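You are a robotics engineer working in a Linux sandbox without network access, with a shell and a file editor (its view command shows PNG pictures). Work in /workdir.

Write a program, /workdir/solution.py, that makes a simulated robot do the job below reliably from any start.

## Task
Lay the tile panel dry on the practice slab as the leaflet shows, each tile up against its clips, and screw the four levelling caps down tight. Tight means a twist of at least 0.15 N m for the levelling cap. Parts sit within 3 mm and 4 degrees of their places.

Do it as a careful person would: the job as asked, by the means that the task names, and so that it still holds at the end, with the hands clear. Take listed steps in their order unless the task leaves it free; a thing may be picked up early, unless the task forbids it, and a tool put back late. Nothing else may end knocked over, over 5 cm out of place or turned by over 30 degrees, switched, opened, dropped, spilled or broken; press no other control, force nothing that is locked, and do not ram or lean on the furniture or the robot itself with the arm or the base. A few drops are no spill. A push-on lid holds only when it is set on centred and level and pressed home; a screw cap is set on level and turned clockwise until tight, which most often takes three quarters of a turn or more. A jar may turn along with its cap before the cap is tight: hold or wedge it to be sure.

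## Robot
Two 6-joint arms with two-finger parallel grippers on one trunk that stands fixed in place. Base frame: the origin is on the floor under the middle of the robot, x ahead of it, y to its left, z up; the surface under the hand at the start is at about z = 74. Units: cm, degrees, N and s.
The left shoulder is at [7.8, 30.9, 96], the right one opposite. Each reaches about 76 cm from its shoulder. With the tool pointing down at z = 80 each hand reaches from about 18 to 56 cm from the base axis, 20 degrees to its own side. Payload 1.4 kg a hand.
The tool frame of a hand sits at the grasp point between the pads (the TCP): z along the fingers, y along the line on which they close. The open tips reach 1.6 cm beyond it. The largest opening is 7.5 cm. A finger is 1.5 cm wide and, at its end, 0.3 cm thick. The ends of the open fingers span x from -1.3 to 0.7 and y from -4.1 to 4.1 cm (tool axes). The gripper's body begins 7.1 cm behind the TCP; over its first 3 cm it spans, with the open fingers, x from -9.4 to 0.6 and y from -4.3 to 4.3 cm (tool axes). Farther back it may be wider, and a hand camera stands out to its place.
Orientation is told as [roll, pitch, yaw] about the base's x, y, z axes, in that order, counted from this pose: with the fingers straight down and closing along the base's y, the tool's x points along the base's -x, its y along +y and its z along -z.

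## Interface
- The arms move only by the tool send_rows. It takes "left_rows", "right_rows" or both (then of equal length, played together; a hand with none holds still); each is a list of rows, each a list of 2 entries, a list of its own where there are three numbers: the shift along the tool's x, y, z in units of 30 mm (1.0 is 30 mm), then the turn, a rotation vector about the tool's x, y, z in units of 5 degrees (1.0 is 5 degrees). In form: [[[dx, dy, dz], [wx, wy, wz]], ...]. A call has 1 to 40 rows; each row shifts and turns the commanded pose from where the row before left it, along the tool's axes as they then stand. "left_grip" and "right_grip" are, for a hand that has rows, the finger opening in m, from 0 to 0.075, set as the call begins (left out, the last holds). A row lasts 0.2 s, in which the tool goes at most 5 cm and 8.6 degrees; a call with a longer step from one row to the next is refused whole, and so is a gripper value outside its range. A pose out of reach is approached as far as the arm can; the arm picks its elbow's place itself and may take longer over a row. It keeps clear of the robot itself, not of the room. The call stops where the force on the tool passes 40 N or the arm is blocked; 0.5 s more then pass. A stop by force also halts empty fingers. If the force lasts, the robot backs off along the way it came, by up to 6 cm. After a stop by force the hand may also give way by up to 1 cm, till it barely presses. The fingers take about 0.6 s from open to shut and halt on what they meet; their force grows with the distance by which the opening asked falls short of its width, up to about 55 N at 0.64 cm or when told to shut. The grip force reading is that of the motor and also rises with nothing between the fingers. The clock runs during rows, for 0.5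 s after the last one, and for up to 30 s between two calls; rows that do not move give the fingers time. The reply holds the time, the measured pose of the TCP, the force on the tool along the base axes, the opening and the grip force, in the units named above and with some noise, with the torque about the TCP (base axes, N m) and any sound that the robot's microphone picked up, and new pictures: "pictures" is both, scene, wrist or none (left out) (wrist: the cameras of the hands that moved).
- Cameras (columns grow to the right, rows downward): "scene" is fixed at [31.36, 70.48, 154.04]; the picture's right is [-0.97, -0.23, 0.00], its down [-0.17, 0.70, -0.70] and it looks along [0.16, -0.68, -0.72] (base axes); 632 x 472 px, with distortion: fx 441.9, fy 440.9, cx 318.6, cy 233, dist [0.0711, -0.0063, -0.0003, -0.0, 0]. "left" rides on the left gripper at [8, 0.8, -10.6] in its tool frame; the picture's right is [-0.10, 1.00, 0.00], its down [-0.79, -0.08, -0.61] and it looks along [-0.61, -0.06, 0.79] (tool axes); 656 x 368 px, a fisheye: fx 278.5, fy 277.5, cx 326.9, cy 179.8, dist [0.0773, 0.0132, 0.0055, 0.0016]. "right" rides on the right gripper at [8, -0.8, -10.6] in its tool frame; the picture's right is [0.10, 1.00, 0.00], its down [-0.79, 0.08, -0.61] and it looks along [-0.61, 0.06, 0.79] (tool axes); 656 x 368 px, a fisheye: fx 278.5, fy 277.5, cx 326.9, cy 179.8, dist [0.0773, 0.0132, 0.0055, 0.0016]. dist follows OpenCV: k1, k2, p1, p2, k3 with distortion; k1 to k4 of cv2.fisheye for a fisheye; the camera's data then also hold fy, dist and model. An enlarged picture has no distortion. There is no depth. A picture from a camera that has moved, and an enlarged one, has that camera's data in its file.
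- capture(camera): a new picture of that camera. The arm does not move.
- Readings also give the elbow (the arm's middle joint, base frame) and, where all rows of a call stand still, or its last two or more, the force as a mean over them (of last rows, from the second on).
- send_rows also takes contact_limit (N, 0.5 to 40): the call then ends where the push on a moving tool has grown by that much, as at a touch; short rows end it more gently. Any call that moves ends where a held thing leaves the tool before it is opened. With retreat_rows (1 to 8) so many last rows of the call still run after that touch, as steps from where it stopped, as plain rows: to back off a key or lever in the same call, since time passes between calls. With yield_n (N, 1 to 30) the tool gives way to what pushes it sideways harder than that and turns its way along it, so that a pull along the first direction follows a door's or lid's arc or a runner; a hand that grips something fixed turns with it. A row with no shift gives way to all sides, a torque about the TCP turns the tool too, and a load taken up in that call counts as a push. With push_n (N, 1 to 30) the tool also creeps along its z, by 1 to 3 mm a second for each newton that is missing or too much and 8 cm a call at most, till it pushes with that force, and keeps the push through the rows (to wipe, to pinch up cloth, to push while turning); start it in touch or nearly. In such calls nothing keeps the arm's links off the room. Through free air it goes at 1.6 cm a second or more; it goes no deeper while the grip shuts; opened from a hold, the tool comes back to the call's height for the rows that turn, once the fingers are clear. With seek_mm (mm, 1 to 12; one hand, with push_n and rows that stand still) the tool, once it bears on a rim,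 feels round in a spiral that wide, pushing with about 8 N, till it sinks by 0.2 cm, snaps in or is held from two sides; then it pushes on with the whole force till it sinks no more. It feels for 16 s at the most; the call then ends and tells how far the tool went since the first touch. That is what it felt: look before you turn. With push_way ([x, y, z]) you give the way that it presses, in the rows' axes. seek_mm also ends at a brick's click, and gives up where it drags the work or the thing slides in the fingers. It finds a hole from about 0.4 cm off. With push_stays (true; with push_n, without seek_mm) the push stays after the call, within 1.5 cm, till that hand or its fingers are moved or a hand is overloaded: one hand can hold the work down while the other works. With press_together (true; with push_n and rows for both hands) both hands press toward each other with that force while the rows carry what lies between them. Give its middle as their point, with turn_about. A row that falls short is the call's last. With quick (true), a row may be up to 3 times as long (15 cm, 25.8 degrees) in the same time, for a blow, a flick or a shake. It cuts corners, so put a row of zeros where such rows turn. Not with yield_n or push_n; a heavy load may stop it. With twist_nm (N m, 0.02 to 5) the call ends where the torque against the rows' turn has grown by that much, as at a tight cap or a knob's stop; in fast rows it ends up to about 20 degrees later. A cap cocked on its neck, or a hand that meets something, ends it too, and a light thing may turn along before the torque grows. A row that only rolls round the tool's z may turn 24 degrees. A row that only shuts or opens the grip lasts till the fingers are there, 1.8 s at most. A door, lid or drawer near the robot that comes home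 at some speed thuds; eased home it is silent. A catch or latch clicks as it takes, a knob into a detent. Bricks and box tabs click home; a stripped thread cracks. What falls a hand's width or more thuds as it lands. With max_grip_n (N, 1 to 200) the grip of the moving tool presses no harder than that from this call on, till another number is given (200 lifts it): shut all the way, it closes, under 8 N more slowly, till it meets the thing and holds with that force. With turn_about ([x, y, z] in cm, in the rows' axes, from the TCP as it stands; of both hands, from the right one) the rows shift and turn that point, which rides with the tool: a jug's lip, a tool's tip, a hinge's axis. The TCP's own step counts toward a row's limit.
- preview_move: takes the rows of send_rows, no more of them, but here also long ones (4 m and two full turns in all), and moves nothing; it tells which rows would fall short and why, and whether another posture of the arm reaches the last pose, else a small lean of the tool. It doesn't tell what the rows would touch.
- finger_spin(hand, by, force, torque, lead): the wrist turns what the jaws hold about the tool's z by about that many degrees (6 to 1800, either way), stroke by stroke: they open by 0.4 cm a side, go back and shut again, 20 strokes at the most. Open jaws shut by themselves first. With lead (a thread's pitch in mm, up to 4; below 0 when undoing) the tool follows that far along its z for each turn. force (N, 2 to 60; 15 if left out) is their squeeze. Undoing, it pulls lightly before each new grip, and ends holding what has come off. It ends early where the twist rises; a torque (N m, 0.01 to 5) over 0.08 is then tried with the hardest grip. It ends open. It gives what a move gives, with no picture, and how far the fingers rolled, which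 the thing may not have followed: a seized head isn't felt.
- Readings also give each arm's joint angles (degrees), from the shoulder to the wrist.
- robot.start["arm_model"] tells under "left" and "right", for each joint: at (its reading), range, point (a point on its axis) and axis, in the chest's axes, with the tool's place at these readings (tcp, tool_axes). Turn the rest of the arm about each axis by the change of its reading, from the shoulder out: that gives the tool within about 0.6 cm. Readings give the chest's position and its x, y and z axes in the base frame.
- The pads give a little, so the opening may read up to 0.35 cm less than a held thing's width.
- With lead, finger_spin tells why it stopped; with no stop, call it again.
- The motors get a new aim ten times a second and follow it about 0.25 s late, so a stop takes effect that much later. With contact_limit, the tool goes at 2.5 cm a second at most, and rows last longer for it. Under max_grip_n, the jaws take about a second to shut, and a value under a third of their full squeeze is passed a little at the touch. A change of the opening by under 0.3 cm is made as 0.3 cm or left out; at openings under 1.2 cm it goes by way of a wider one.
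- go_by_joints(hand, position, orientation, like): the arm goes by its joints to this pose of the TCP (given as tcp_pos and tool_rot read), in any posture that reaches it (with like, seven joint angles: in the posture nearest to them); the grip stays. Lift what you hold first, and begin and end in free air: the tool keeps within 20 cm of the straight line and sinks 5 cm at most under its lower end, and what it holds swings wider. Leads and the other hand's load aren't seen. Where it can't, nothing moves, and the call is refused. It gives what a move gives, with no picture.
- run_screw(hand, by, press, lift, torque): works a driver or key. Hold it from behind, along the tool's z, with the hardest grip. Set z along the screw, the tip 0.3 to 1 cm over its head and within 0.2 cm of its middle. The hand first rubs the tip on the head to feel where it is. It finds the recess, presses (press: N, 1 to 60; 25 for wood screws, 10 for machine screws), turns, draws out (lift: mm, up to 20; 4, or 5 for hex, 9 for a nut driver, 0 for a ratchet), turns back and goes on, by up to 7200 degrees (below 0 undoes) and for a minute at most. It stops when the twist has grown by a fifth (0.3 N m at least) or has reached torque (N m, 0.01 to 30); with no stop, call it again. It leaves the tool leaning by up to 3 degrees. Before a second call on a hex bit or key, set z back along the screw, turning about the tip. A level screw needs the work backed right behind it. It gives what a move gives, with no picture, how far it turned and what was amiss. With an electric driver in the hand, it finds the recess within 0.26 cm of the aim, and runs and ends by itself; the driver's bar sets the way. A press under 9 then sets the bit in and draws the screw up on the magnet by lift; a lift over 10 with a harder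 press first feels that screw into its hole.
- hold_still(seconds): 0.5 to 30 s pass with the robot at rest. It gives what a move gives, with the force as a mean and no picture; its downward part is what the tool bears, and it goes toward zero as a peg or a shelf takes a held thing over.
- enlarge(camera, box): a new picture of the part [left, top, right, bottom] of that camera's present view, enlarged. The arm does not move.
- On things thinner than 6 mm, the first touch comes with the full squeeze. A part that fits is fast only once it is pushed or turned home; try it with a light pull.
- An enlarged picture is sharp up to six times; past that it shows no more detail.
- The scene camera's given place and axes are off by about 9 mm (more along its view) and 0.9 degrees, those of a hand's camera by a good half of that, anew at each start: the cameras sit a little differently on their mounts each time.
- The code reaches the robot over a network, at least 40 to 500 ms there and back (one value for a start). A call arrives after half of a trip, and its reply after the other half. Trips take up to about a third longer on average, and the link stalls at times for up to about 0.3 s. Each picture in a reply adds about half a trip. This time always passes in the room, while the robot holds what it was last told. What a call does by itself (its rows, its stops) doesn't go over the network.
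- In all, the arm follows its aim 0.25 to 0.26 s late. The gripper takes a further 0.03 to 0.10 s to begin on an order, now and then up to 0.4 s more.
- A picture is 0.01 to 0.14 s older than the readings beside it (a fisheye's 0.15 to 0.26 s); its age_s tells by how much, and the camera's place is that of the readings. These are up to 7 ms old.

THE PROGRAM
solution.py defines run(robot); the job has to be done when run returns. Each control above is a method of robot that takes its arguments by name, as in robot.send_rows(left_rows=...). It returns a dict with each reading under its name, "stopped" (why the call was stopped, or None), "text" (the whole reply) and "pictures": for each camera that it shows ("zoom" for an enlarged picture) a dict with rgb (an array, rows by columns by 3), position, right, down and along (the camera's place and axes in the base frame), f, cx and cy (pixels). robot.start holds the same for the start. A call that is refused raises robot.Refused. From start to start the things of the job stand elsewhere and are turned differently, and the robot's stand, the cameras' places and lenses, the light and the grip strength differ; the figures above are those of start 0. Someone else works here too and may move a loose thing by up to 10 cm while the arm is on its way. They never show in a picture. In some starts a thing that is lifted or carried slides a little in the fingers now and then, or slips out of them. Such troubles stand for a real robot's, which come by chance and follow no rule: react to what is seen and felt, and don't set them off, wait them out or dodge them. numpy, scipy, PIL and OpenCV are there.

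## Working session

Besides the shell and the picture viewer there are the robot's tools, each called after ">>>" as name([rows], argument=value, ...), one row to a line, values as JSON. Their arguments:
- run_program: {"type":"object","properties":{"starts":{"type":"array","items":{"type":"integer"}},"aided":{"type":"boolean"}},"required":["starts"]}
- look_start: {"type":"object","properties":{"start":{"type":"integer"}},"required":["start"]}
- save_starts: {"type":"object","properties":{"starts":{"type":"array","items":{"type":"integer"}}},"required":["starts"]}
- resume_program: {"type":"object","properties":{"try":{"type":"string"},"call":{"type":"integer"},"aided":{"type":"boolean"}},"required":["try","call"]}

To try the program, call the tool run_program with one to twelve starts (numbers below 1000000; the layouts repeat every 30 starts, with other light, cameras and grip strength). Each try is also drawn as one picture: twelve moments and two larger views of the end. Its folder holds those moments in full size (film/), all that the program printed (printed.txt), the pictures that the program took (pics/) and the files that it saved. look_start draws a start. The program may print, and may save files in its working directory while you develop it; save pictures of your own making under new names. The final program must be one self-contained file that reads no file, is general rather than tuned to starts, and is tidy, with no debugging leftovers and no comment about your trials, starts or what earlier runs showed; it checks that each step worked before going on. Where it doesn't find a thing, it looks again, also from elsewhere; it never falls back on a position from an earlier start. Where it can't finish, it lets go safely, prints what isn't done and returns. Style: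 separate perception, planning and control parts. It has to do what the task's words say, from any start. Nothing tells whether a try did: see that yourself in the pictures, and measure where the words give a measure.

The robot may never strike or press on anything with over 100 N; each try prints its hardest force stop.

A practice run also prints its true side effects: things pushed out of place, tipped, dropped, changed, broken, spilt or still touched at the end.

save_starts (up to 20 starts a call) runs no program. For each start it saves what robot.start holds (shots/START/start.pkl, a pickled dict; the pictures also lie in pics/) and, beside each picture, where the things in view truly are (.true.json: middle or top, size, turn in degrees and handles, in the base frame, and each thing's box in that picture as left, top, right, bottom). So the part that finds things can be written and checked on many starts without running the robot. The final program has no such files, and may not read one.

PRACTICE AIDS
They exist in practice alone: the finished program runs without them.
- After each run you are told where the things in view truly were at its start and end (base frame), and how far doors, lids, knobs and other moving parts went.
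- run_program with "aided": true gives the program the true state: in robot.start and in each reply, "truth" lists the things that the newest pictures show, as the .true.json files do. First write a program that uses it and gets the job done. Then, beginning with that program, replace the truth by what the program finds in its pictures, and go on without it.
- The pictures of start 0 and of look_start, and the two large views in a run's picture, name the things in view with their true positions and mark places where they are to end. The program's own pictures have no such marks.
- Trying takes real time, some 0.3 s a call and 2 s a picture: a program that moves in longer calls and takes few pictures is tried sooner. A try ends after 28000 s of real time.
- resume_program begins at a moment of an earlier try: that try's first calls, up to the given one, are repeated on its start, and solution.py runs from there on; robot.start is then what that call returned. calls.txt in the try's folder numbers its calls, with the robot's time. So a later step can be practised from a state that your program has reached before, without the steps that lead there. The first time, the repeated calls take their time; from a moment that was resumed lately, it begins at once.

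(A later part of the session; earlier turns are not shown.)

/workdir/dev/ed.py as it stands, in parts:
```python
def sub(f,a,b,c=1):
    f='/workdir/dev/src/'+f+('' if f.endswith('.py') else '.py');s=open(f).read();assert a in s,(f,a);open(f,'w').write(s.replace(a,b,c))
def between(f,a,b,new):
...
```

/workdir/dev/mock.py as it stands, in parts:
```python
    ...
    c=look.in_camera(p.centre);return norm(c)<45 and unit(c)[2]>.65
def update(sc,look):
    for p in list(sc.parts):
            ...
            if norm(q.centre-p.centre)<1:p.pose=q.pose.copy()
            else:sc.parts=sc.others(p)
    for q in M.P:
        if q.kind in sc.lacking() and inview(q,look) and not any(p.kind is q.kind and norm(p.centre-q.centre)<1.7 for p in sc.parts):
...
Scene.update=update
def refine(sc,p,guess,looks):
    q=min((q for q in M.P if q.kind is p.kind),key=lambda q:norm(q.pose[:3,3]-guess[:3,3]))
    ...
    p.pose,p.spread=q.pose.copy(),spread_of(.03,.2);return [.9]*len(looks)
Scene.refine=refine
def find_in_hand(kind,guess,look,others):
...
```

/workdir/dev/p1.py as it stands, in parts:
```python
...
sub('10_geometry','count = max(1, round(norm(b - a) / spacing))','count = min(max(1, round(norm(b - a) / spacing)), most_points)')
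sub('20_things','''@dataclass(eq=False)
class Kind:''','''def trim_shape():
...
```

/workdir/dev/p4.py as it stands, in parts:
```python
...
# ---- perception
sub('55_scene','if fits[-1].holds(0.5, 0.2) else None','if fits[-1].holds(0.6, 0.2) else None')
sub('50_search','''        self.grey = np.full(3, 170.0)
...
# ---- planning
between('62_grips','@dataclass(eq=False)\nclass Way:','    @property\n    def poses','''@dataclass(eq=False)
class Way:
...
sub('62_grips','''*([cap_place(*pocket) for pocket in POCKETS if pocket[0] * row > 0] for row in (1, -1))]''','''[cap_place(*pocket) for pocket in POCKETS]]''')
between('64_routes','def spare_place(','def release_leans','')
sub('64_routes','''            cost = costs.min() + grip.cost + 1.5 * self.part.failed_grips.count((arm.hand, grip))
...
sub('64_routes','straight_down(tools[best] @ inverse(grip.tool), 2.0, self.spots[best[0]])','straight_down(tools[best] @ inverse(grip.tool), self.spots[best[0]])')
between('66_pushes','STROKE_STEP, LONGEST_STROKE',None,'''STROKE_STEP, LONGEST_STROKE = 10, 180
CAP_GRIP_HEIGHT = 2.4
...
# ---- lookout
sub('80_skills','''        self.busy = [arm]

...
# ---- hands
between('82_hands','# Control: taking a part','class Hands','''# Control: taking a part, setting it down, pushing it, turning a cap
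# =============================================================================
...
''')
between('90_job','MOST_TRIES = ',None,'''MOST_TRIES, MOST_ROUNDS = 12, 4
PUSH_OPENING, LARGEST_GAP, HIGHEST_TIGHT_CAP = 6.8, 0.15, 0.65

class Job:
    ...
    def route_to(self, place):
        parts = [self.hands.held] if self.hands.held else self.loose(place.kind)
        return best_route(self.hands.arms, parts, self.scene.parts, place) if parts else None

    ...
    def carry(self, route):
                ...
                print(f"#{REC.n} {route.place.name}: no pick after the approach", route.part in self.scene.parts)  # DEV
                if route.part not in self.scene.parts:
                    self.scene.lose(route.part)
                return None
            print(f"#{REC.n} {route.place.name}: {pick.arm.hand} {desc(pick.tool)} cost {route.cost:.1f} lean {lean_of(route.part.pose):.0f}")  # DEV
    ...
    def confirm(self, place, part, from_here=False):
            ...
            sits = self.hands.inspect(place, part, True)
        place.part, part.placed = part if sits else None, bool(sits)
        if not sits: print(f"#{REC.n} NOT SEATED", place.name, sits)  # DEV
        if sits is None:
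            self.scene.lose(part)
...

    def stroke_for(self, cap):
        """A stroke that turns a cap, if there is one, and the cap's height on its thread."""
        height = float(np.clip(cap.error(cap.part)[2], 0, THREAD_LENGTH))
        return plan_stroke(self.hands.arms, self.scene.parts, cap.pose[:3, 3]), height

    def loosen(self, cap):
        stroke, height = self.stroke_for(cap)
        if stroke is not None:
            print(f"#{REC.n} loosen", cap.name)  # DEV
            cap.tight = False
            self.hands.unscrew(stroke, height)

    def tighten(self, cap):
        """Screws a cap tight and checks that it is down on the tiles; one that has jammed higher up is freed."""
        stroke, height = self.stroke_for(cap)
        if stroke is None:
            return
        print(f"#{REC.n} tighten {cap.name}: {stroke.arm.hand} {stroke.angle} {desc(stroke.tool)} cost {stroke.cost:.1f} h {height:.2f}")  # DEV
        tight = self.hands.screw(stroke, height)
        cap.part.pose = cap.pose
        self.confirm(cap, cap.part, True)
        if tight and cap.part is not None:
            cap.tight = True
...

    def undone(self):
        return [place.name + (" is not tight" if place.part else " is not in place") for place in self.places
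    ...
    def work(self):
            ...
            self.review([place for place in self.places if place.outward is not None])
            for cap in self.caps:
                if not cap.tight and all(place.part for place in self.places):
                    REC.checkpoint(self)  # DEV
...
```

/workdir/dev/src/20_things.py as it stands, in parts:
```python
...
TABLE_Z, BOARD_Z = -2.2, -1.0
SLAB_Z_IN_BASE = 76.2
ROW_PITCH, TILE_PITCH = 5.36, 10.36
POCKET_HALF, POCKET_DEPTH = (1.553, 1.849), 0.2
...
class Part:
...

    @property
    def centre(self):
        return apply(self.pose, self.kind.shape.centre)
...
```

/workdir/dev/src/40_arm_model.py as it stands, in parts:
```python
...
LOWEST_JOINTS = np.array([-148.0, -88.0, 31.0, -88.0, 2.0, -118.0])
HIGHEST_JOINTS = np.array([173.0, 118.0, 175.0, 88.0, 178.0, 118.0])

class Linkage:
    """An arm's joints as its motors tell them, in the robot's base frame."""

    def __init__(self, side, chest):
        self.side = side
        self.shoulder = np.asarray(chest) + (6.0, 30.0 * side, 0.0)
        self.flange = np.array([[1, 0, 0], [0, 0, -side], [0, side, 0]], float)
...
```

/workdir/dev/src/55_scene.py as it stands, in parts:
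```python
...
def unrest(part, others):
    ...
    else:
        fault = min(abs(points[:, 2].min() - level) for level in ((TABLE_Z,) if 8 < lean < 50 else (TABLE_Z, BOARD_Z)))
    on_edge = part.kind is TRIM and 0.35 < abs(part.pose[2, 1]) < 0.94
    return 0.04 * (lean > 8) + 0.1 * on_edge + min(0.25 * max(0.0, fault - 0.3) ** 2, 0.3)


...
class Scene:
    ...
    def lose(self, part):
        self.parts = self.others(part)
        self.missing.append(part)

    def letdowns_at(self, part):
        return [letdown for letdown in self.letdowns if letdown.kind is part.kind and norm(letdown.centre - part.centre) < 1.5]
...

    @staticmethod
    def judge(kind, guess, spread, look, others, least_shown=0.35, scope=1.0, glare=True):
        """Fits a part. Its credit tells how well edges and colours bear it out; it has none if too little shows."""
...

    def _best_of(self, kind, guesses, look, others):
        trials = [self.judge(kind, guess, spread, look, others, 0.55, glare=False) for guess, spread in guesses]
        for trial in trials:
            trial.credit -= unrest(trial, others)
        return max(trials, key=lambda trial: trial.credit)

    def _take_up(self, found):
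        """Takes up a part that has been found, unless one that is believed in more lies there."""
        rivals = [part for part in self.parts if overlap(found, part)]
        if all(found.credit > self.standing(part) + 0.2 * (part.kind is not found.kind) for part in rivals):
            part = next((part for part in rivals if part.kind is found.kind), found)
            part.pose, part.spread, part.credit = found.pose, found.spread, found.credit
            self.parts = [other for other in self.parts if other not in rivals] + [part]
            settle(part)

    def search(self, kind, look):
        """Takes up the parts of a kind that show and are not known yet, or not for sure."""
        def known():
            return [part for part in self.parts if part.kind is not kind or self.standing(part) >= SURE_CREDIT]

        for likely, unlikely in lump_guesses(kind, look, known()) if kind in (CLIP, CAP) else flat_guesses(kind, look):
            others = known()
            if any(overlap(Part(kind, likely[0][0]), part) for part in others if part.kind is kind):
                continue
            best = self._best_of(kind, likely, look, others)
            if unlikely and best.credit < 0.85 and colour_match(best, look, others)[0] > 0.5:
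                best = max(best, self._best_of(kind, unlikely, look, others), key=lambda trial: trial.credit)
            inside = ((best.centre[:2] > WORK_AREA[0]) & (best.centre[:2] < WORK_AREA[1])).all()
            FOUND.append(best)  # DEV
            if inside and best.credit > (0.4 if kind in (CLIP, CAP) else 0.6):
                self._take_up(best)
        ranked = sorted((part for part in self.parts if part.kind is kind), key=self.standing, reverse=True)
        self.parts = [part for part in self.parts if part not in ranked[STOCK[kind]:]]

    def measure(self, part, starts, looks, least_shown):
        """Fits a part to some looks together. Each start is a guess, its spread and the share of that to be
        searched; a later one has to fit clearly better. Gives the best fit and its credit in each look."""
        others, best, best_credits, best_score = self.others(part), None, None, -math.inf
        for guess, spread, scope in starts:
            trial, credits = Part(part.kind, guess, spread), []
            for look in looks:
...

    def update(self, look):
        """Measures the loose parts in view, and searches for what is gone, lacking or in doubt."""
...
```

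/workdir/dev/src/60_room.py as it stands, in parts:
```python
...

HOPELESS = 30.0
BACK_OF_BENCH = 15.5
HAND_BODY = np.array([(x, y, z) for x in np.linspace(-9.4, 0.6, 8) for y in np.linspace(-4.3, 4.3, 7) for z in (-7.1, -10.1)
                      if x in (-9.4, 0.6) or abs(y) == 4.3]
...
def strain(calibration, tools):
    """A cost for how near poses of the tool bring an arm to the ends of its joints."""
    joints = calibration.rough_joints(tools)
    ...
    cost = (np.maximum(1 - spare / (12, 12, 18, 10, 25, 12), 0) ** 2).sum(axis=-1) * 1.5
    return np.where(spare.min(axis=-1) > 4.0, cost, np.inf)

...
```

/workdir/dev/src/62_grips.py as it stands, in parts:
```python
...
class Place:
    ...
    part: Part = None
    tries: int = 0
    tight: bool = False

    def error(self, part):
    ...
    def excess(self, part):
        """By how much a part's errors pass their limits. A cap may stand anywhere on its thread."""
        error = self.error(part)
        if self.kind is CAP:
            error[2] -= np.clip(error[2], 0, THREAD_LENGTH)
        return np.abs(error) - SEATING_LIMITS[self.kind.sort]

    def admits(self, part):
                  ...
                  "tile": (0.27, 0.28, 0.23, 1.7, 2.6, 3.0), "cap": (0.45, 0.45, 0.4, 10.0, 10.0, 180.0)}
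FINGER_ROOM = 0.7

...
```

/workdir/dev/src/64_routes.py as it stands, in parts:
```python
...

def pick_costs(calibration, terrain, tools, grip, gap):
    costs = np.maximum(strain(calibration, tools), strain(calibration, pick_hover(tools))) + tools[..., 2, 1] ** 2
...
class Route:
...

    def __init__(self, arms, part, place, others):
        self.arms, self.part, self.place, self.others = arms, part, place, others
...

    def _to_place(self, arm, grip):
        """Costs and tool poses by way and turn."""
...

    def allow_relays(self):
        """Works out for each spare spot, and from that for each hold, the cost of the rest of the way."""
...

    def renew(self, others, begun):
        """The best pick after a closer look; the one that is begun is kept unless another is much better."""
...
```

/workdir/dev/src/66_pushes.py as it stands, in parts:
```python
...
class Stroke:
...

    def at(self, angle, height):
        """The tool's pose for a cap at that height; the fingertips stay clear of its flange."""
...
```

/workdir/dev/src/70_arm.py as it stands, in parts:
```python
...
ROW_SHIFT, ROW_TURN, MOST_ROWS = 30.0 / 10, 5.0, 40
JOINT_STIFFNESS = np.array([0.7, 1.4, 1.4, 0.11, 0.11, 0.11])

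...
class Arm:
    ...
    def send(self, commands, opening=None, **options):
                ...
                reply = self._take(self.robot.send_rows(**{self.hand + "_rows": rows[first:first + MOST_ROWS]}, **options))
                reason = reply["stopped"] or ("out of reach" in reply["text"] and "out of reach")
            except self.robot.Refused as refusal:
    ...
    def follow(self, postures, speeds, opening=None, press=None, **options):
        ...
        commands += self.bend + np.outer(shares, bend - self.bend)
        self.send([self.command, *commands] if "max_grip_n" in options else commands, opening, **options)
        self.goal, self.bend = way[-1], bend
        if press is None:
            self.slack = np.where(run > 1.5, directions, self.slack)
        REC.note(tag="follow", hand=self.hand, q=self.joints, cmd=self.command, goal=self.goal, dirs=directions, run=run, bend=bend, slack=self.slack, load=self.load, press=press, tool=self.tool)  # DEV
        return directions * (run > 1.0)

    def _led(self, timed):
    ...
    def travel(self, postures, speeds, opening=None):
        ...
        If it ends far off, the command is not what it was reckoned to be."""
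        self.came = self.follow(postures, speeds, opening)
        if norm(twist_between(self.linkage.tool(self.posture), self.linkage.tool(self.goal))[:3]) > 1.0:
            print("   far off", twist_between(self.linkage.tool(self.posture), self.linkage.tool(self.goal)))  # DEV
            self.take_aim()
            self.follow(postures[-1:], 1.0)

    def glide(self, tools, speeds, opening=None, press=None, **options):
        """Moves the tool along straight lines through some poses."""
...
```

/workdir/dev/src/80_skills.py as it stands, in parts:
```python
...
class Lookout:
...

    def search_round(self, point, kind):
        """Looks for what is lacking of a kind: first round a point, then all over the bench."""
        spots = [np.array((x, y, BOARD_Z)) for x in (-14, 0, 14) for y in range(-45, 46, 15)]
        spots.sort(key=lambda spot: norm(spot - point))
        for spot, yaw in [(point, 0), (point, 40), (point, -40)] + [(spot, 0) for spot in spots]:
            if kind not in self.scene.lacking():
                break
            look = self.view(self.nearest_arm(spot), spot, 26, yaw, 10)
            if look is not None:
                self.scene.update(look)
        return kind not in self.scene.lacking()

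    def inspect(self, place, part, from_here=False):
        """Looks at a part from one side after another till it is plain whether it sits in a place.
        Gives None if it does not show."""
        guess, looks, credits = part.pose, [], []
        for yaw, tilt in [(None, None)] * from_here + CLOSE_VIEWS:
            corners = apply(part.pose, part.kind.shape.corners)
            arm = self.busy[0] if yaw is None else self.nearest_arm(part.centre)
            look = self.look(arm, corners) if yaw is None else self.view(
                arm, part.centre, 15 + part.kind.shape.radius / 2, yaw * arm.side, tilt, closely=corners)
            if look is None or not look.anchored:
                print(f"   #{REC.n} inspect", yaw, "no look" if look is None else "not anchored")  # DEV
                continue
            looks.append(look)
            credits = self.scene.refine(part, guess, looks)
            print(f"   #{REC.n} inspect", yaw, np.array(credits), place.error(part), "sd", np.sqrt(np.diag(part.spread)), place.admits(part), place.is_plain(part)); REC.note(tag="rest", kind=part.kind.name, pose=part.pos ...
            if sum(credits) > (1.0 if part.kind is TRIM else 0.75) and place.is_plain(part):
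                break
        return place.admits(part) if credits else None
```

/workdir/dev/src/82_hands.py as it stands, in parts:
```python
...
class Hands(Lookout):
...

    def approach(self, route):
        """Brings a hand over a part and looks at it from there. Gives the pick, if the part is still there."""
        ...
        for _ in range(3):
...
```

```bash
cd /workdir/dev; cat > /tmp/e1.py <<'EOF'
import sys;sys.path.insert(0,'/workdir/dev')
from ed import *
# ---- scene
sub('55_scene','''        fault = min(abs(points[:, 2].min() - level) for level in ((TABLE_Z,) if 8 < lean < 50 else (TABLE_Z, BOARD_Z)))
    on_edge = part.kind is TRIM and 0.35 < abs(part.pose[2, 1]) < 0.94
    return 0.04 * (lean > 8) + 0.1 * on_edge + min(0.25 * max(0.0, fault - 0.3) ** 2, 0.3)''',
'''        fault = min(abs(points[:, 2].min() - level) for level in ((TABLE_Z,) if 8 < lean < 50 else (TABLE_Z, BOARD_Z)))
    unusual = lean > 8 or points[:, 2].min() < (TABLE_Z + BOARD_Z) / 2
    on_edge = part.kind is TRIM and 0.35 < abs(part.pose[2, 1]) < 0.94
    return 0.04 * unusual + 0.1 * on_edge + min(0.25 * max(0.0, fault - 0.3) ** 2, 0.3)''')
between('55_scene','    def _best_of(','    def measure(','''    def _best_of(self, kind, guesses, look, others):
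        """The best of the parts fitted from some guesses. What is seen from afar counts for less."""
        trials = [self.judge(kind, guess, spread, look, others, 0.55, glare=False) for guess, spread in guesses]
        for trial in trials:
            trial.credit -= unrest(trial, others) + 0.012 * max(norm(trial.centre - look.eye[:3, 3]) - 30, 0)
        return max(trials, key=lambda trial: trial.credit)

    def _take_up(self, found):
        """Takes up a part that has been found, unless one that is believed in more lies there.
        With its kind complete, it has to be clearly better than the most doubtful one, which it replaces."""
        rivals = [part for part in self.parts if overlap(found, part)]
        if any(found.credit <= self.standing(part) + 0.2 * (part.kind is not found.kind) for part in rivals):
            return
        part = next((part for part in rivals if part.kind is found.kind), found)
        fellows = [other for other in self.parts if other.kind is found.kind and other not in rivals]
        if len(fellows) >= STOCK[found.kind]:
            rivals.append(min(fellows, key=self.standing))
            if self.standing(found) < self.standing(rivals[-1]) + 0.12:
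                return
        part.pose, part.spread, part.credit = found.pose, found.spread, found.credit
        self.parts = [other for other in self.parts if other not in rivals] + [part]
        settle(part)

    def search(self, kind, look, thorough=False):
        """Takes up the parts of a kind that show and are not known yet, or not for sure.
        A thorough search also reckons with unlikely poses."""
        def known():
            return [part for part in self.parts if part.kind is not kind or self.standing(part) >= SURE_CREDIT]

        lumpy = kind in (CLIP, CAP)
        for likely, unlikely in lump_guesses(kind, look, known()) if lumpy else flat_guesses(kind, look):
            others = known()
            if any(overlap(Part(kind, likely[0][0]), part) for part in others if part.kind is kind):
                continue
            best = self._best_of(kind, likely, look, others)
            if thorough and unlikely and best.credit < 0.85 and colour_match(best, look, others)[0] > 0.5:
                best = max(best, self._best_of(kind, unlikely, look, others), key=lambda trial: trial.credit)
            far_edge = WORK_AREA[1] if lumpy else (BACK_OF_BENCH - 1.0, WORK_AREA[1, 1])
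            FOUND.append(best)  # DEV
            if (best.centre[:2] > WORK_AREA[0]).all() and (best.centre[:2] < far_edge).all() and best.credit > (0.4 if lumpy else 0.6):
                self._take_up(best)

''')
between('55_scene','    def update(self',None,'''    def update(self, look, sought=None):
        """Measures the loose parts in view, and searches for what is gone, lacking or in doubt,
        and thoroughly for a kind that is sought."""
        for part in [part for part in self.parts if not part.placed and not self.recheck(part, look)]:
            self.lose(part)
        for kind in STOCK:
            if kind is sought or kind in self.lacking(SURE_CREDIT):
                self.search(kind, look, kind is sought)
''')
sub('55_scene','''    def letdowns_at(self''','''    def note_letdown(self, part, hand, tool):
        self.letdowns.append(Letdown(part.kind, part.centre, hand, tool))

    def letdowns_at(self''')
sub('60_room','HOPELESS = 30.0\nBACK_OF_BENCH = 15.5\n','HOPELESS = 30.0\n')
sub('20_things','SLAB_Z_IN_BASE = 76.2\n','SLAB_Z_IN_BASE, BACK_OF_BENCH = 76.2, 15.5\n')
# ---- C2
sub('40_arm_model','HIGHEST_JOINTS = np.array([173.0,','HIGHEST_JOINTS = np.array([72.0,')
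sub('40_arm_model','''    """An arm's joints as its motors tell them, in the robot's base frame."""
''','''    """An arm's joints as its motors tell them, in the robot's base frame.
    barred lists the postures that the robot has not let it take."""
''')
sub('40_arm_model','''        self.side = side
        self.shoulder''','''        self.side, self.barred = side, []
        self.shoulder''')
sub('60_room','''    """A cost for how near poses of the tool bring an arm to the ends of its joints."""''','''    """A cost for how near poses of the tool bring an arm to the ends of its joints, or to a barred posture."""''')
sub('60_room','''    return np.where(spare.min(axis=-1) > 4.0, cost, np.inf)''','''    for posture in calibration.linkage.barred:
        cost += 5 * np.exp(-(((joints - posture) / (10, 10, 14, 20, 25, 50)) ** 2).sum(axis=-1))
    return np.where(spare.min(axis=-1) > 4.0, cost, np.inf)''')
sub('70_arm','''        self.came = self.follow(postures, speeds, opening)
''','''        try:
            self.came = self.follow(postures, speeds, opening)
        except Stopped:
            if self.load is None:
                self.linkage.barred.append(postures[-1])
            raise
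''')
# ---- routes
between('64_routes','    def __init__(self, arms, part, place, others):','    def _to_place','''    def __init__(self, arms, part, place, scene):
        self.arms, self.part, self.place, self.scene = arms, part, place, scene
        self.turns, self.holds = symmetries(part.kind), list(itertools.product(arms, grips(part.kind)))
        self.terrain = Terrain(scene.others(part))
        self.breadth, self.leans = 0, [(np.eye(4), 0.0)]
        self.spots, self.spot_costs, self.onward = np.zeros((0, 4, 4)), np.zeros(0), np.zeros(0)
        self.direct = self.remaining = np.array([self._to_place(*hold)[0].min() for hold in self.holds])
        self.picks = self._picks()

    def _picks(self, begun=None):
        """For each hold the best way to take the part: like the pick that is begun, unlike those that have failed."""
        terrain, letdowns, picks = Terrain(self.scene.others(self.part), self.part), self.scene.letdowns_at(self.part), []
        for arm, grip in self.holds:
            tools, extras = approaches(self.part.kind, grip)
            tools = self.part.pose @ self.turns[:, None] @ tools
            if begun is not None:
                extras = extras + np.minimum(unlikeness(tools, begun.tool) / 2 + (arm is not begun.arm), 1.0)
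            for letdown in letdowns:
                extras = extras + 0.5 + (letdown.hand == arm.hand) * (0.3 + 2.5 * np.exp(-(unlikeness(tools, letdown.tool) / 2.5) ** 2))
            options = [(pick_costs(arm.calibration, terrain, tools, grip, gap) + extras + extra, gap) for gap, extra in PICK_GAPS]
            costs, gap = min(options, key=lambda option: option[0].min())
            picks.append(Pick(arm, grip, tools[lowest_at(costs)], grip.opening(gap), costs.min() + grip.cost))
        return picks

''')
between('64_routes','    def allow_relays(self):','    @property\n    def cost','''    def widen(self, cost):
        """Where a cost is too high, allows for relays first and then for letting go at a lean.
        Works out for each spare spot, and from that for each hold, the cost of the rest of the way.
        Gives whether anything has been allowed for."""
        if cost < (RELAY_COST + 1.5, 9.0, math.inf)[self.breadth] or self.breadth == 2:
            return False
        self.breadth += 1
        if self.breadth == 1:
            self.spots, self.spot_costs = spare_spots(self.part, self.terrain)
        else:
            self.leans += release_leans(self.part.kind)
        if len(self.spots):
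            taking = np.array([self._from_spots(*hold) for hold in self.holds])
            leaving = np.array([self._to_spots(*hold)[0].min(axis=(1, 2)) for hold in self.holds])
            for _ in range(4):
                self.onward = (taking + self.remaining[:, None]).min(axis=0) + self.spot_costs + RELAY_COST
                self.remaining = np.minimum(self.direct, (leaving + self.onward).min(axis=1))
        return True

''')
sub('64_routes','''        if cost < (RELAY_COST + 1.5, 9.0, math.inf)[self.breadth] or self.breadth == 2:''','''        if self.breadth == 2 or cost < (RELAY_COST + 1.5, 9.0)[self.breadth]:''')
between('64_routes','    def renew(self',None,'''    def renew(self, begun):
        """The best pick after a closer look; the one that is begun is kept unless another is much better."""
        self.terrain, self.picks = Terrain(self.scene.others(self.part)), self._picks(begun)
        return self.pick()

    def put(self, arm, grip, aside=False):
        """The best way to set the part down from a hold, if asked on a spare spot; None if there is none."""
        costs, tools = self._to_place(arm, grip)
        costs += HOPELESS * aside
        best = lowest_at(costs)
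        put = Put(self.place.ways[best[0]], tools[best] @ inverse(grip.tool), costs[best], True)
        if len(self.spots):
            costs, tools = self._to_spots(arm, grip)
            costs += np.minimum(self.onward, 20.0)[:, None, None]
            best = lowest_at(costs)
            if costs[best] < put.cost:
                way = straight_down(tools[best] @ inverse(grip.tool), self.spots[best[0]])
                put = Put(way, way.poses, costs[best], False)
        if self.widen(put.cost - 0.5):
            return self.put(arm, grip, aside)
        return put if put.cost < 2 * HOPELESS else None


def best_route(arms, candidates, scene, place):
    """The cheapest route to a place for any of some parts."""
    routes = [Route(arms, part, place, scene) for part in candidates]
    handiest = min(routes, key=lambda route: min(pick.cost for pick in route.picks))
    for _ in range(2):
        handiest.widen(min(route.cost for route in routes))
    return min(routes, key=lambda route: route.cost)
''')
sub('64_routes','''def pick_costs(''','''def unlikeness(tools, tool):
    """How much poses differ from one; a cm counts like ten degrees."""
    return np.linalg.norm((tools - tool) * (4, 4, 4, 1), axis=(-2, -1))


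def pick_costs(''')
# ---- skills
between('80_skills','    def search_round(',None,'''    def search_round(self, point, kind):
        """Looks for what is lacking of a kind: first round a point, then all over the bench.
        The longer that takes, the less sure a find has to be."""
        spots = [np.array((x, y, BOARD_Z)) for x in (-14, 0, 14) for y in range(-45, 46, 15)]
        spots.sort(key=lambda spot: norm(spot - point))
        for count, (spot, yaw) in enumerate([(point, 0), (point, 40), (point, -40)] + [(spot, 0) for spot in spots]):
            if kind not in self.scene.lacking(0.9 - 0.04 * count):
                break
            look = self.view(self.nearest_arm(spot), spot, 26, yaw, 10)
            if look is not None:
                self.scene.update(look, kind)
            print(f"   #{REC.n} search", [(p.centre.round(1).tolist(), round(p.credit, 2)) for p in self.scene.parts if p.kind is kind and not p.placed])  # DEV
        return kind not in self.scene.lacking()

    def inspect(self, place, part, from_here=False):
        """Looks at a part from one side after another till it is plain whether it sits in a place.
        Gives None if it does not show; one that sat there before is taken to do so unless it is plainly gone."""
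        guess, level, looks, credits = part.pose, place.levelled(part), [], []
        for yaw, tilt in [(None, None)] * from_here + CLOSE_VIEWS:
            corners = apply(part.pose, part.kind.shape.corners)
            arm = self.busy[0] if yaw is None else self.nearest_arm(part.centre)
            look = self.look(arm, corners) if yaw is None else self.view(
                arm, part.centre, 15 + part.kind.shape.radius / 2, yaw * arm.side, tilt, closely=corners)
            if look is None or not look.anchored:
                print(f"   #{REC.n} inspect", yaw, "no look" if look is None else "not anchored")  # DEV
                continue
            looks.append(look)
            credits = self.scene.refine(part, guess, level, looks)
            print(f"   #{REC.n} inspect", yaw, np.array(credits), place.error(part), "sd", np.sqrt(np.diag(part.spread)), place.admits(part), place.is_plain(part)); REC.note(tag="rest", kind=part.kind.name, pose=part.pose, place=place.pose)  # DEV
            harmless = place.admits(part) or place.gap(part) > LARGEST_GAP
            if sum(credits) > (1.0 if part.kind is TRIM else 0.75) and place.is_plain(part) and (harmless or len(credits) > 2):
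                break
        if credits:
            part.credit = max(credits)
            return place.admits(part)
        return True if part.placed and not any(self.scene.is_gone(part, look) for look in looks) else None
''')
sub('62_grips','FINGER_ROOM = 0.7','FINGER_ROOM, LARGEST_GAP = 0.7, 0.15')
sub('90_job','PUSH_OPENING, LARGEST_GAP, HIGHEST_TIGHT_CAP = 6.8, 0.15, 0.65','PUSH_OPENING, HIGHEST_TIGHT_CAP = 6.8, 0.65')
# ---- hands
between('82_hands','    def approach(','    @staticmethod\n    def _close_in','''    def approach(self, route):
        """Brings a hand over a part and looks at it from there. Gives the pick, if the part is there beyond doubt."""
        part, pick = route.part, route.pick()
        for _ in range(3):
            if pick is None:
                break
            begun = pick
            self.travel(pick.arm, pick_hover(pick.tool), WIDEST_OPENING if pick.opening < 4 else pick.opening)
            self.scene.update(self.look(pick.arm, apply(part.pose, part.kind.shape.corners)))
            print(f"   #{REC.n} hover credit {part.credit:.2f}", part.centre, part in self.scene.parts)  # DEV
            if part not in self.scene.parts or part.credit < 0.58 - 0.04 * len(self.scene.letdowns_at(part)):
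                self.scene.note_letdown(part, pick.arm.hand, pick.tool)
                self.scene.lose(part)
                break
            pick = route.renew(begun)
            if pick and pick.arm is begun.arm and np.all(np.abs(twist_between(begun.tool, pick.tool)) < (1.5, 1.5, 1.5, 10, 10, 10)):
                return pick
        return None

''')
sub('55_scene','''        self.parts = self.others(part)
        self.missing.append(part)
''','''        self.parts = self.others(part)
        self.missing = [other for other in self.missing if other is not part] + [part]
''')
between('82_hands','    def take(','    def measure_grip','''    def take(self, part, pick):
        """Takes a part from its hover. Gives whether the hand holds it; till it does, the try counts as a letdown."""
        arm = pick.arm
        self.scene.note_letdown(part, arm.hand, pick.tool)
        arm.glide([backed_off(pick.tool, 3.2), backed_off(pick.tool, 1.0), pick.tool], (1.0, 0.9, 0.5), pick.opening)
        arrived = self._close_in(arm, pick.tool)
        if arrived:
            arm.grip(0.0, max_grip_n=GRIP_FORCE[part.kind.sort])
        print("   width", arm.opening, pick.grip.width)  # DEV
        if arrived and self.holds(arm, pick.grip):
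            self.scene.letdowns.pop()
            self.held, self.grip = part, grip_made(part, pick, arm.tool, arm.opening)
            self.taken = self.grip
            arm.load = WEIGHT[part.kind.sort], apply(inverse(self.grip.tool), part.kind.shape.centre)
        else:
            arm.grip(pick.opening)
        arm.glide([backed_off(arm.tool, 3.0)], 0.8)
        return self.held is not None

''')
sub('82_hands','''            if rise > (0.6 if level > 0 else 0.48):''','''            if rise > (1.0 if not put.is_final else 0.6 if level > 0 else 0.48):''')
sub('82_hands','''        print(f"   #{REC.n} h {height:.2f} twist {twist:.2f} Mz {arm.moment[2]:.2f} w {arm.opening}", twist_between(stroke.at(end, height - THREAD_PITCH * (end - start) / 360), arm.tool))  # DEV
        return end - start, False
''','''        print(f"   #{REC.n} h {height:.2f} twist {twist:.2f} Mz {arm.moment[2]:.2f} w {arm.opening}", twist_between(stroke.at(end, height - THREAD_PITCH * (end - start) / 360), arm.tool))  # DEV
        if abs(end - stroke.angle_of(arm.tool)) > 1.5:
            arm.relax()
        return end - start, False
''')
sub('82_hands','''            turned, snug = self._turn(stroke, 0, stroke.angle, height, RUNNING_SPEED, snug_twist)''','''            speed = RUNNING_SPEED if height > 0.3 else RUNNING_SPEED / 2
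            turned, snug = self._turn(stroke, 0, stroke.angle, height, speed, snug_twist)''')
# ---- job
sub('90_job','best_route(self.hands.arms, parts, self.scene.parts, place)','best_route(self.hands.arms, parts, self.scene, place)')
sub('90_job','''                if route.part not in self.scene.parts:
                    self.scene.lose(route.part)
''','')
EOF
python3 /tmp/e1.py; grep -n "Mz" /workdir/runs/016_start*/log.txt | grep -v "met" | awk '{print $NF}' | tr -d ']' | sort -n | awk '{a[NR]=$1}END{for(i=0;i<=20;i++)printf "%s ",a[int(1+i*(NR-1)/20)];print NR}'; grep -h "STOPPED" /workdir/runs/016_start*/log.txt | sed 's/#[0-9]* //' | cut -c1-150| sort | uniq -c
```

```text
  0.18 0.31 0.38 0.46 0.52 0.61 0.67 0.74 0.78 0.82 0.86 0.89 0.93 0.95 0.99 1.07 1.14 1.29 3.78 198
     14 STOPPED in serve: out of reach
      1 STOPPED in serve: stopped in row 7 (left hand): the held thing left the tool; the commanded pose is now the measured one
      1 STOPPED in serve: stopped in row 8 (left hand): the held thing left the tool; the commanded pose is now the measured one
      1 STOPPED in tighten: out of reach
```

```bash
cd /workdir/dev; cat > /tmp/e2.py <<'EOF'
import sys;sys.path.insert(0,'/workdir/dev')
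from ed import *
sub('70_arm','''        try:
            self.came = self.follow(postures, speeds, opening)
        except Stopped:
            if self.load is None:
                self.linkage.barred.append(postures[-1])
            raise
''','''        self.came = self.follow(postures, speeds, opening)
''')
sub('70_arm','''        self.send([self.command, *commands] if "max_grip_n" in options else commands, opening, **options)
''','''        try:
            self.send([self.command, *commands] if "max_grip_n" in options else commands, opening, **options)
        except Stopped as stop:
            if str(stop) == OUT_OF_REACH and not options:
                self.linkage.barred.append(way[-1])
            raise
''')
sub('70_arm','''("out of reach" in reply["text"] and "out of reach")''','''(OUT_OF_REACH in reply["text"] and OUT_OF_REACH)''')
sub('70_arm','''JOINT_STIFFNESS = ''','''OUT_OF_REACH = "out of reach"
JOINT_STIFFNESS = ''')
EOF
python3 /tmp/e2.py; cat > /tmp/oor.py <<'EOF'
import pickle,glob,sys
for f in sorted(glob.glob('/workdir/runs/%s_start*/rec.pkl'%sys.argv[1])):
    n=0;F=open(f,'rb')
    while True:
        try:e=pickle.load(F)
        except EOFError:break
        if e[0] in('note','refused','start'):continue
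        n+=1
        if 'out of reach' in e[2].get('text',''):
            h='left' if 'left_rows' in e[1] else 'right'
            print(f.split('/')[3],n,h,len(e[1][h+'_rows']),e[2][h+'_joint angles'],[l[:200] for l in e[2]['text'].split('\n') if 'out of reach' in l])
EOF
python3 /tmp/oor.py 016
```

```text
016_start1 744 left 22 [34.4, 58.0, 0.0, 57.0, 53.9, 69.0, -60.0] ["left hand out of reach, approached as far as the arm can: row 1 (row 1: the arm can't take that pose from this posture; short by 0.0 cm and 3.0 degrees)"]
016_start11 494 right 26 [75.2, 57.7, 0.0, 58.9, 35.1, 100.9, -15.5] ["right hand out of reach, approached as far as the arm can: row 25 (row 25: the arm would meet the robot's body; short by 0.7 cm and 1.0 degrees)"]
016_start11 499 right 5 [76.0, 55.9, 0.0, 57.7, 38.8, 101.4, -14.8] ["right hand out of reach, approached as far as the arm can: row 3 (row 3: the arm would meet the robot's body; short by 0.6 cm and 0.0 degrees)"]
016_start11 504 right 6 [77.1, 55.1, 0.0, 55.7, 41.9, 102.0, -14.2] ["right hand out of reach, approached as far as the arm can: row 4 (row 4: the arm would meet the robot's body; short by 2.4 cm and 1.0 degrees)"]
016_start11 509 right 7 [77.7, 54.9, 0.0, 54.2, 44.2, 102.1, -13.9] ["right hand out of reach, approached as far as the arm can: row 4 (row 4: the arm would meet the robot's body; short by 1.4 cm and 0.0 degrees)"]
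016_start11 523 right 15 [74.7, 58.1, 0.0, 59.6, 35.9, 100.3, -16.9] ["right hand out of reach, approached as far as the arm can: row 13 (row 13: the arm would meet the robot's body; short by 0.6 cm and 1.0 degrees)"]
016_start11 528 right 5 [75.7, 56.0, 0.0, 57.3, 40.7, 100.9, -15.7] ["right hand out of reach, approached as far as the arm can: row 2 (row 2: the arm would meet the robot's body; short by 1.4 cm and 1.0 degrees)"]
016_start11 533 right 6 [76.3, 56.4, 0.0, 54.0, 44.0, 101.0, -15.0] ["right hand out of reach, approached as far as the arm can: row 4 (row 4: the arm would meet the robot's body; short by 2.1 cm and 1.0 degrees)"]
016_start11 538 right 7 [76.9, 56.6, 0.0, 52.8, 45.0, 101.4, -14.5] ["right hand out of reach, approached as far as the arm can: row 4 (row 4: the arm would meet the robot's body; short by 0.9 cm and 0.0 degrees)"]
016_start11 552 right 15 [74.9, 58.4, 0.0, 58.5, 36.7, 100.5, -16.3] ["right hand out of reach, approached as far as the arm can: row 13 (row 13: the arm would meet the robot's body; short by 0.6 cm and 1.0 degrees)"]
016_start11 557 right 5 [75.9, 56.4, 0.0, 56.1, 41.5, 101.1, -15.4] ["right hand out of reach, approached as far as the arm can: row 2 (row 2: the arm would meet the robot's body; short by 1.6 cm and 2.0 degrees)"]
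016_start11 562 right 6 [76.6, 55.8, 0.0, 54.7, 43.6, 101.5, -14.6] ["right hand out of reach, approached as far as the arm can: row 4 (row 4: the arm would meet the robot's body; short by 2.5 cm and 1.0 degrees)"]
016_start11 567 right 7 [77.0, 55.7, 0.0, 54.0, 44.6, 101.7, -14.1] ["right hand out of reach, approached as far as the arm can: row 4 (row 4: the arm would meet the robot's body; short by 1.0 cm and 0.0 degrees)"]
016_start19 441 left 39 [5.4, 0.6, 0.0, 129.6, 31.0, 91.9, 5.4] ['left hand out of reach, approached as far as the arm can: row 21 (row 21: the arm would meet the other arm; short by 0.5 cm and 1.0 degrees)']
016_start19 444 right 7 [58.0, 63.1, 0.0, 45.3, 48.8, 112.8, 51.7] ['right hand out of reach, approached as far as the arm can: row 1 (row 1: the arm would meet the other arm; short by 0.8 cm and 1.0 degrees)']
016_start19 660 left 1 [19.8, 23.7, 0.0, 126.8, -5.6, 80.7, 27.0] ["left hand out of reach, approached as far as the arm can: row 1 (row 1: the arm can't take that pose from this posture; short by 0.0 cm and 5.0 degrees)"]
```

```bash
cd /workdir/dev; cat > /tmp/e3.py <<'EOF'
import sys;sys.path.insert(0,'/workdir/dev')
from ed import *
between('82_hands','    def screw(self','    def recover','''    def screw(self, stroke, cap):
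        """Runs a cap down till it is snug, and then tightens it. Gives whether it has got tight."""
        height, snug_twist, tight = stroke.height_of(cap), SNUG_TWIST, False
        self._reach_round(stroke, 0, height)
        for _ in range(math.ceil((height + 0.6) / THREAD_PITCH * 360 / stroke.angle) + 1):
            speed = RUNNING_SPEED if height > 0.3 else RUNNING_SPEED / 2
            turned, snug = self._turn(stroke, 0, stroke.angle, height, speed, snug_twist)
            height -= THREAD_PITCH * turned / 360
            cap.pose = flat_pose(stroke.foot + UP * max(height, 0.0))
            if snug:
                snug_twist = min(1.3 * snug_twist, 0.15)
                if tight := self._tighten(stroke, height):
                    break
        self._withdraw(stroke.arm, stroke.opening)
        return tight

    def unscrew(self, stroke, cap):
        """Loosens a cap by one stroke."""
        height = stroke.height_of(cap)
        self._reach_round(stroke, stroke.angle, height)
        self._turn(stroke, stroke.angle, 0, height, RUNNING_SPEED, 4 * TIGHT_TWIST)
        self._withdraw(stroke.arm, stroke.opening)

''')
sub('66_pushes','''    def at(self, angle, height):''','''    def height_of(self, cap):
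        return float(np.clip(cap.pose[2, 3] - self.foot[2], 0, THREAD_LENGTH))

    def at(self, angle, height):''')
between('90_job','    def stroke_for(','    def undone','''    def stroke_for(self, cap):
        return plan_stroke(self.hands.arms, self.scene.parts, cap.pose[:3, 3])

    def loosen(self, cap):
        if (stroke := self.stroke_for(cap)) is not None:
            print(f"#{REC.n} loosen", cap.name)  # DEV
            cap.tight = False
            self.hands.unscrew(stroke, cap.part)

    def tighten(self, cap):
        """Screws a cap tight and checks that it is down on the tiles; one that has jammed higher up is freed."""
        if (stroke := self.stroke_for(cap)) is None:
            return
        print(f"#{REC.n} tighten {cap.name}: {stroke.arm.hand} {stroke.angle} {desc(stroke.tool)} cost {stroke.cost:.1f} h {stroke.height_of(cap.part):.2f}")  # DEV
        tight = self.attempt(self.hands.screw, stroke, cap.part)
        self.confirm(cap, cap.part, True)
        if tight and cap.part is not None:
            cap.tight = True
            if stroke.height_of(cap.part) > HIGHEST_TIGHT_CAP:
                self.loosen(cap)

''')
sub('90_job','''            for cap in self.caps:
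                if not cap.tight and''','''            for cap in self.caps * 3:
                if not cap.tight and''')
sub('90_job','MOST_TRIES, MOST_ROUNDS = 12, 4','MOST_TRIES, MOST_ROUNDS = 16, 4')
sub('90_job','''        place.part, part.placed = part if sits else None, bool(sits)
''','''        place.part, part.placed = part if sits else None, bool(sits)
        place.rejections += not sits
''')
sub('62_grips','''    tries: int = 0
''','''    tries: int = 0
    rejections: int = 0
''')
sub('62_grips','''        """By how much a part's errors pass their limits. A cap may stand anywhere on its thread."""
        error = self.error(part)
        if self.kind is CAP:
            error[2] -= np.clip(error[2], 0, THREAD_LENGTH)
        return np.abs(error) - SEATING_LIMITS[self.kind.sort]''','''        """By how much a part's errors pass their limits. A cap may stand anywhere on its thread.
        Where a part can't be got to sit better, the task's own limits will do."""
        error, limits = self.error(part), SEATING_LIMITS[self.kind.sort]
        if self.kind is CAP:
            error[2] -= np.clip(error[2], 0, THREAD_LENGTH)
        return np.abs(error) - (limits if self.rejections < 3 else np.maximum(limits, TASK_LIMITS))''')
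sub('62_grips','FINGER_ROOM, LARGEST_GAP','TASK_LIMITS = (0.3, 0.3, 0.3, 4.0, 4.0, 4.0)\nFINGER_ROOM, LARGEST_GAP')
EOF
python3 /tmp/e3.py
python3 - <<'EOF'
s=open('/workdir/dev/mock.py').read()
s=s.replace("def update(sc,look):","def update(sc,look,sought=None):").replace("else:sc.parts=sc.others(p)\n","else:sc.lose(p)\n").replace("def refine(sc,p,guess,looks):","def refine(sc,p,guess,level,looks):").replace("Scene.refine=refine","Scene.refine=refine;Scene.is_gone=lambda *a:True")
open('/workdir/dev/mock.py','w').write(s)
s=open('/workdir/dev/tp.py').read()
s=s.replace("out=[];t0=","sc=Scene();sc.parts=P;out=[];t0=").replace("not p.placed],P,pl)","not p.placed],sc,pl)")
open('/workdir/dev/tp.py','w').write(s)
EOF
cat lib.py | head -30; (python3 mock.py 1 0 & python3 mock.py 11 1; wait)
```

```text
import sys;sys.path.insert(0,"/workdir/dev")
import glob,pickle,time,sys,os
for f in sorted(glob.glob('/workdir/dev/src/*.py')): exec(compile(open(f).read(),f,'exec'))
np.set_printoptions(precision=2,suppress=True,linewidth=170)
from dump import mont
def draw(im,kind,placed,look,view,others=(),col=(0,255,255),sc=1):
    vis=visible_edges(kind.shape,placed,look,others);t=Trace(kind,placed,look,view,vis,2)
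    if t.count:
        for p,o in zip(t.pixels,t.outline):cv2.circle(im,tuple(int(round(((x+.5)*sc-.5)*8)) for x in p),8,col if o else (255,0,255),-1,cv2.LINE_AA,3)
def img(view,sc=1):
    im=np.clip(view.image*175,0,255).astype(np.uint8)
    return cv2.resize(im,None,fx=sc,fy=sc,interpolation=cv2.INTER_CUBIC) if sc!=1 else im.copy()
def drawres(im,kind,placed,look,view,others=(),sc=1):
    vis=visible_edges(kind.shape,placed,look,others);t=Trace(kind,placed,look,view,vis,3)
    if not t.count:return
    o,st=t.matches(np.zeros(t.count),2.2);noise=np.hypot(0.35,0.015*np.linalg.norm(t.gain,axis=1))
    for p,oo,s,n,ol in zip(t.pixels,o,st,noise,t.outline):
        col=((0,255,0) if ol else (0,200,255)) if abs(oo)<2.2*n and s>0.12 else (255,0,0) if s>0.12 else (255,0,255)
        cv2.circle(im,tuple(int(round(((x+.5)*sc-.5)*8)) for x in p),9,col,-1,cv2.LINE_AA,3)
def records(run):
    d=run if run.startswith('/') else '/workdir/runs/'+run;out=[];n=0
    with open(d+'/rec.pkl','rb') as f:
        while True:
            try:e=pickle.load(f)
            except EOFError:break
            if e[0] not in('note','refused'):
                if e[0]!='start':n+=1
                e[2]['_n']=n;e[2]['_d']=d
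            out.append(e)
    files={k:iter(sorted(glob.glob(f'{d}/pics/*_{k}.png'),key=lambda f:int(os.path.basename(f).split('_')[0]))) for k in('left','right','scene','zoom')}
1 calls 723 robot s 1904 cpu 44 {} BAD [] caps [np.float64(-0.21), np.float64(-0.2), np.float64(-0.19), np.float64(-0.23)] ['The panel is laid and its caps are tight.', '']
11 calls 1135 robot s 3045 cpu 52 {'refused': 1, 'force': 3, 'nudge': 6, 'unanch': 13, 'refused2': 6, 'miss': 7, 'slip': 1, 'misseat': 18, 'badpush': 1, 'drag': 3} BAD [] caps [np.float64(-0.2), np.float64(0.0), np.float64(-0.34), np.float64(-0.27)] ['The panel is laid and its caps are tight.', '']
```

```bash
cd /workdir/dev; (python3 tp.py 0 1 2 3 4 5 6 7 8 9 10 11 12 13 14 > /tmp/a.txt 2>&1 & python3 tp.py 15 16 17 18 19 20 21 22 23 24 25 26 27 28 29 > /tmp/b.txt 2>&1; wait); cat /tmp/a.txt /tmp/b.txt
```

```text
0 [55.1 -1.9] worst 4.6 push 2.7 relays 0 22s []
1 [50.5  2.7] worst 2.0 push 1.8 relays 1 22s []
2 [55. -6.] worst 4.7 push 2.7 relays 1 19s []
3 [48.7  4. ] worst 2.0 push 1.7 relays 1 22s []
4 [50. -1.] worst 1.9 push 1.8 relays 0 21s []
5 [51.6 -1.5] worst 2.6 push 1.8 relays 0 21s []
6 [55.  4.] worst 3.4 push 2.5 relays 1 23s []
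7 [55. -1.] worst 4.4 push 3.1 relays 1 23s []
8 [ 50. -11.] worst 3.1 push 1.8 relays 0 21s []
9 [ 49.5 -11.6] worst 2.8 push 1.7 relays 0 21s []
10 [55. -6.] worst 4.7 push 2.7 relays 1 22s []
11 [45.  4.] worst 2.0 push 1.1 relays 0 22s []
12 [55.  9.] worst 4.5 push 99.0 relays 1 23s []
13 [50.  4.] worst 2.0 push 1.7 relays 1 23s []
14 [ 46.9 -11.6] worst 2.3 push 1.3 relays 0 21s []
15 [55.  4.] worst 3.6 push 2.5 relays 1 22s []
16 [45. -1.] worst 0.6 push 1.1 relays 0 20s []
17 [ 49.4 -11.7] worst 2.8 push 1.7 relays 0 18s []
18 [51.8  3.6] worst 2.1 push 1.8 relays 1 21s []
19 [50. -6.] worst 2.6 push 1.7 relays 0 21s []
20 [47.4 -6.7] worst 1.9 push 1.5 relays 0 21s []
21 [50.5  8.5] worst 2.0 push 1.8 relays 1 24s []
22 [51.2 -6.7] worst 2.8 push 1.8 relays 0 21s []
23 [55.  4.] worst 3.6 push 2.5 relays 1 23s []
24 [45.  4.] worst 2.0 push 1.1 relays 0 21s []
25 [49.1 -1.7] worst 1.7 push 1.7 relays 0 21s []
26 [55. -6.] worst 4.7 push 2.7 relays 1 23s []
27 [45.  4.] worst 2.4 push 1.1 relays 0 21s []
28 [50.  4.] worst 2.0 push 1.7 relays 1 23s []
29 [49.2  3.6] worst 3.6 push 1.7 relays 1 24s []
```

```bash
cd /workdir; sed -n 1,75p runs/016_start6/log.txt | cut -c1-200
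```

```text
   far off [ 0.05  0.01  1.52 -0.17 -1.69 -0.01]
-- #45 t 94 real 203 cpu 19
#48 the edge trim at y = 16: right [  7.  -47.3  -0.3] yaw0 t14 r-40 cost 2.9 lean 40
   at 1 [ 0.09 -0.09  0.11 -0.81  0.13  0.26]
   width 0.0 1.0
-- #54 t 111 real 234 cpu 21
#64 the edge trim at y = 16: right [  5.4 -49.4  -1. ] yaw4 t7 r-44 cost 4.8 lean 44
   at 1 [ 0.27 -0.12  0.5  -1.08 -0.79 -0.05]
   width 0.0 1.0
-- #70 t 136 real 282 cpu 24
#73 the edge trim at y = 16: right [  6.2 -32.1   1. ] yaw90 t10 r-12 cost 3.8 lean 0
   at 1 [ 0.26  0.12  0.34  0.22 -0.39  0.04]
   width 0.87 1.0
   #80 grip True  [-0.   -0.   -0.14 -0.09 -0.49 -0.1 ] False
   #83 grip True  [ 0.   -0.    0.01  0.05  0.    0.01] True
  #83 put False [-8.5 -4.5  2.2] yaw90 t10 r-0 2.0 [0. 0. 0.]
   hover [-0.15 -0.22  0.01 -0.22  0.28  0.13]
   level 0.9 rise 0.03 [-0.27 -0.3  -0.04 -0.5   0.67  0.02]
   level -0.2 rise 0.06 [-0.29 -0.34 -0.02 -0.53  0.59 -0.08]
-- #89 t 168 real 342 cpu 27
#94 the edge trim at y = 16: left [-8.8 -4.5  2.1] yaw-90 t26 r-3 cost 0.5 lean 5
   at 0 [-0.17 -0.22  0.13  0.15  0.06 -0.11]
   width 0.87 1.0
   #99 grip True  [ 0.   -0.02  0.03  0.28 -0.36  0.42] True
   #102 grip True SLID [-0.41  0.02 -0.   -0.2  -4.02 -0.27] True
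   #105 grip True  [-0.02  0.    0.    0.01  0.08 -0.02] True
  #105 put True [-0.4 16.1  1.8] yaw0 t26 r-3 0.0 [1. 1. 0.]
   hover [ 0.03 -0.16 -0.03 -0.09 -0.17 -0.13]
   level 0.9 rise -0.05 [-0.13 -0.1  -0.07 -0.04  0.1  -0.22]
   level -0.2 rise 0.14 [ 0.12 -0.04  0.07 -0.11 -0.49 -0.13]
   slide [ 0.8  0.  -1.2] miss [0.08 0.06 0.07] [ 0.2  -0.09  0.04]
   slide [ 0.8  0.  -1.2] miss [0.08 0.07 0.06] [ 0.01  0.12 -0.01]
   slide [ 0.8  0.8 -1.2] miss [0.13 0.11 0.03] [-0.24 -0.03 -0.25]
   slide [ 0.8  0.8 -1.2] miss [ 0.18  0.35 -0.01] [-0.29 -0.09  0.19]
   #113 grip True  [ 0.01  0.01 -0.01 -0.17  0.17 -0.12] True
   seen [ 0.05  0.07  0.03 -0.08  0.11  0.07]
   #119 inspect None [1.] [ 0.14 -0.02 -0.16 -3.21 -1.07  0.2 ] sd [0.21 0.02 0.13 1.73 0.89 0.13] False False
   #123 inspect -80 [1.   0.78] [ 0.05  0.04 -0.04 -2.58 -0.75  0.26] sd [0.02 0.02 0.05 1.22 0.42 0.17] True False
   #126 inspect 0 [1.   0.78 0.78] [ 0.05  0.02 -0.03 -2.18 -0.8   0.06] sd [0.03 0.02 0.04 1.14 0.35 0.06] True False
   #129 inspect -45 [1.   0.78 0.78 0.92] [ 0.05  0.07  0.   -1.52 -0.34  0.17] sd [0.02 0.02 0.04 1.03 0.23 0.12] True True
-- #129 t 233 real 461 cpu 32
#134 the edge trim at y = -16: no pick after the approach False
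-- #134 t 243 real 480 cpu 33
#134 looking for edge trim [  7.6  -50.23  -2.05]
#137 the edge trim at y = -16: right [  1.2 -53.3  -0.4] yaw11 t30 r0 cost 7.2 lean 90
   at 0 [-0.08 -0.01 -0.01  0.01  0.17  0.15]
   width 1.2 1.3
   #142 grip True  [ 0.11 -0.02  0.01  0.03  0.12  0.21] True
   #145 grip True  [ 0.   -0.02  0.    0.03 -0.05  0.15] True
  #145 put False [-12.9 -12.3   1.1] yaw61 t14 r-60 5.2 [0. 0. 0.]
   hover [ 0.2  -0.26  0.33  0.3  -0.14 -0.09]
   level 0.9 rise 0.21 [ 0.16  0.04  0.15  0.34 -0.21 -0.23]
   level -0.2 rise 0.65 [ 0.38  0.08  0.47  0.62 -1.35 -0.61]
   #152 grip True  [-0.    0.01  0.   -0.04 -0.01 -0.05] True
  #152 put False [-12.9 -12.3   1.1] yaw61 t14 r-60 5.2 [0. 0. 0.]
   hover [ 0.16  0.05  0.25  0.43 -0.41 -0.16]
   level 0.9 rise 0.17 [ 0.2   0.15  0.11  0.31 -0.32 -0.14]
   level -0.2 rise 0.75 [ 0.36  0.36  0.54  1.25 -0.89 -0.18]
   #159 grip True  [ 0.    0.01  0.   -0.03  0.02 -0.05] True
  #159 put False [-12.9 -12.3   1.1] yaw60 t14 r-60 5.2 [0. 0. 0.]
   hover [ 0.1   0.03  0.05  0.08  0.1  -0.11]
   level 0.9 rise 0.25 [ 0.2   0.17  0.2   0.32 -0.18 -0.09]
   level -0.2 rise 0.67 [ 0.4   0.44  0.5   0.71 -1.15  0.29]
   #166 grip True  [ 0.   -0.    0.    0.02  0.02  0.  ] True
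  #166 put False [-12.9 -12.3   1.1] yaw60 t14 r-60 5.2 [0. 0. 0.]
   hover [ 0.19  0.16  0.07  0.22 -0.4   0.07]
   level 0.9 rise 0.23 [ 0.23  0.22  0.18  0.22 -0.32  0.  ]
   level -0.2 rise 0.72 [ 0.21  0.16  0.49  1.21 -1.13 -0.4 ]
   #173 grip True  [ 0.   -0.    0.01 -0.02  0.03  0.  ] True
  #173 put False [-12.9 -12.3   1.1] yaw60 t14 r-60 5.2 [0. 0. 0.]
   hover [ 0.13 -0.19 -0.04 -0.26  0.03 -0.64]
   level 0.9 rise 0.22 [ 0.24  0.13  0.19  0.13 -0.11 -0.29]
   level -0.2 rise 0.58 [ 0.25  0.26  0.45  0.48 -1.04  0.17]
-- #177 t 312 real 618 cpu 39
-- #177 t 312 real 619 cpu 40
```

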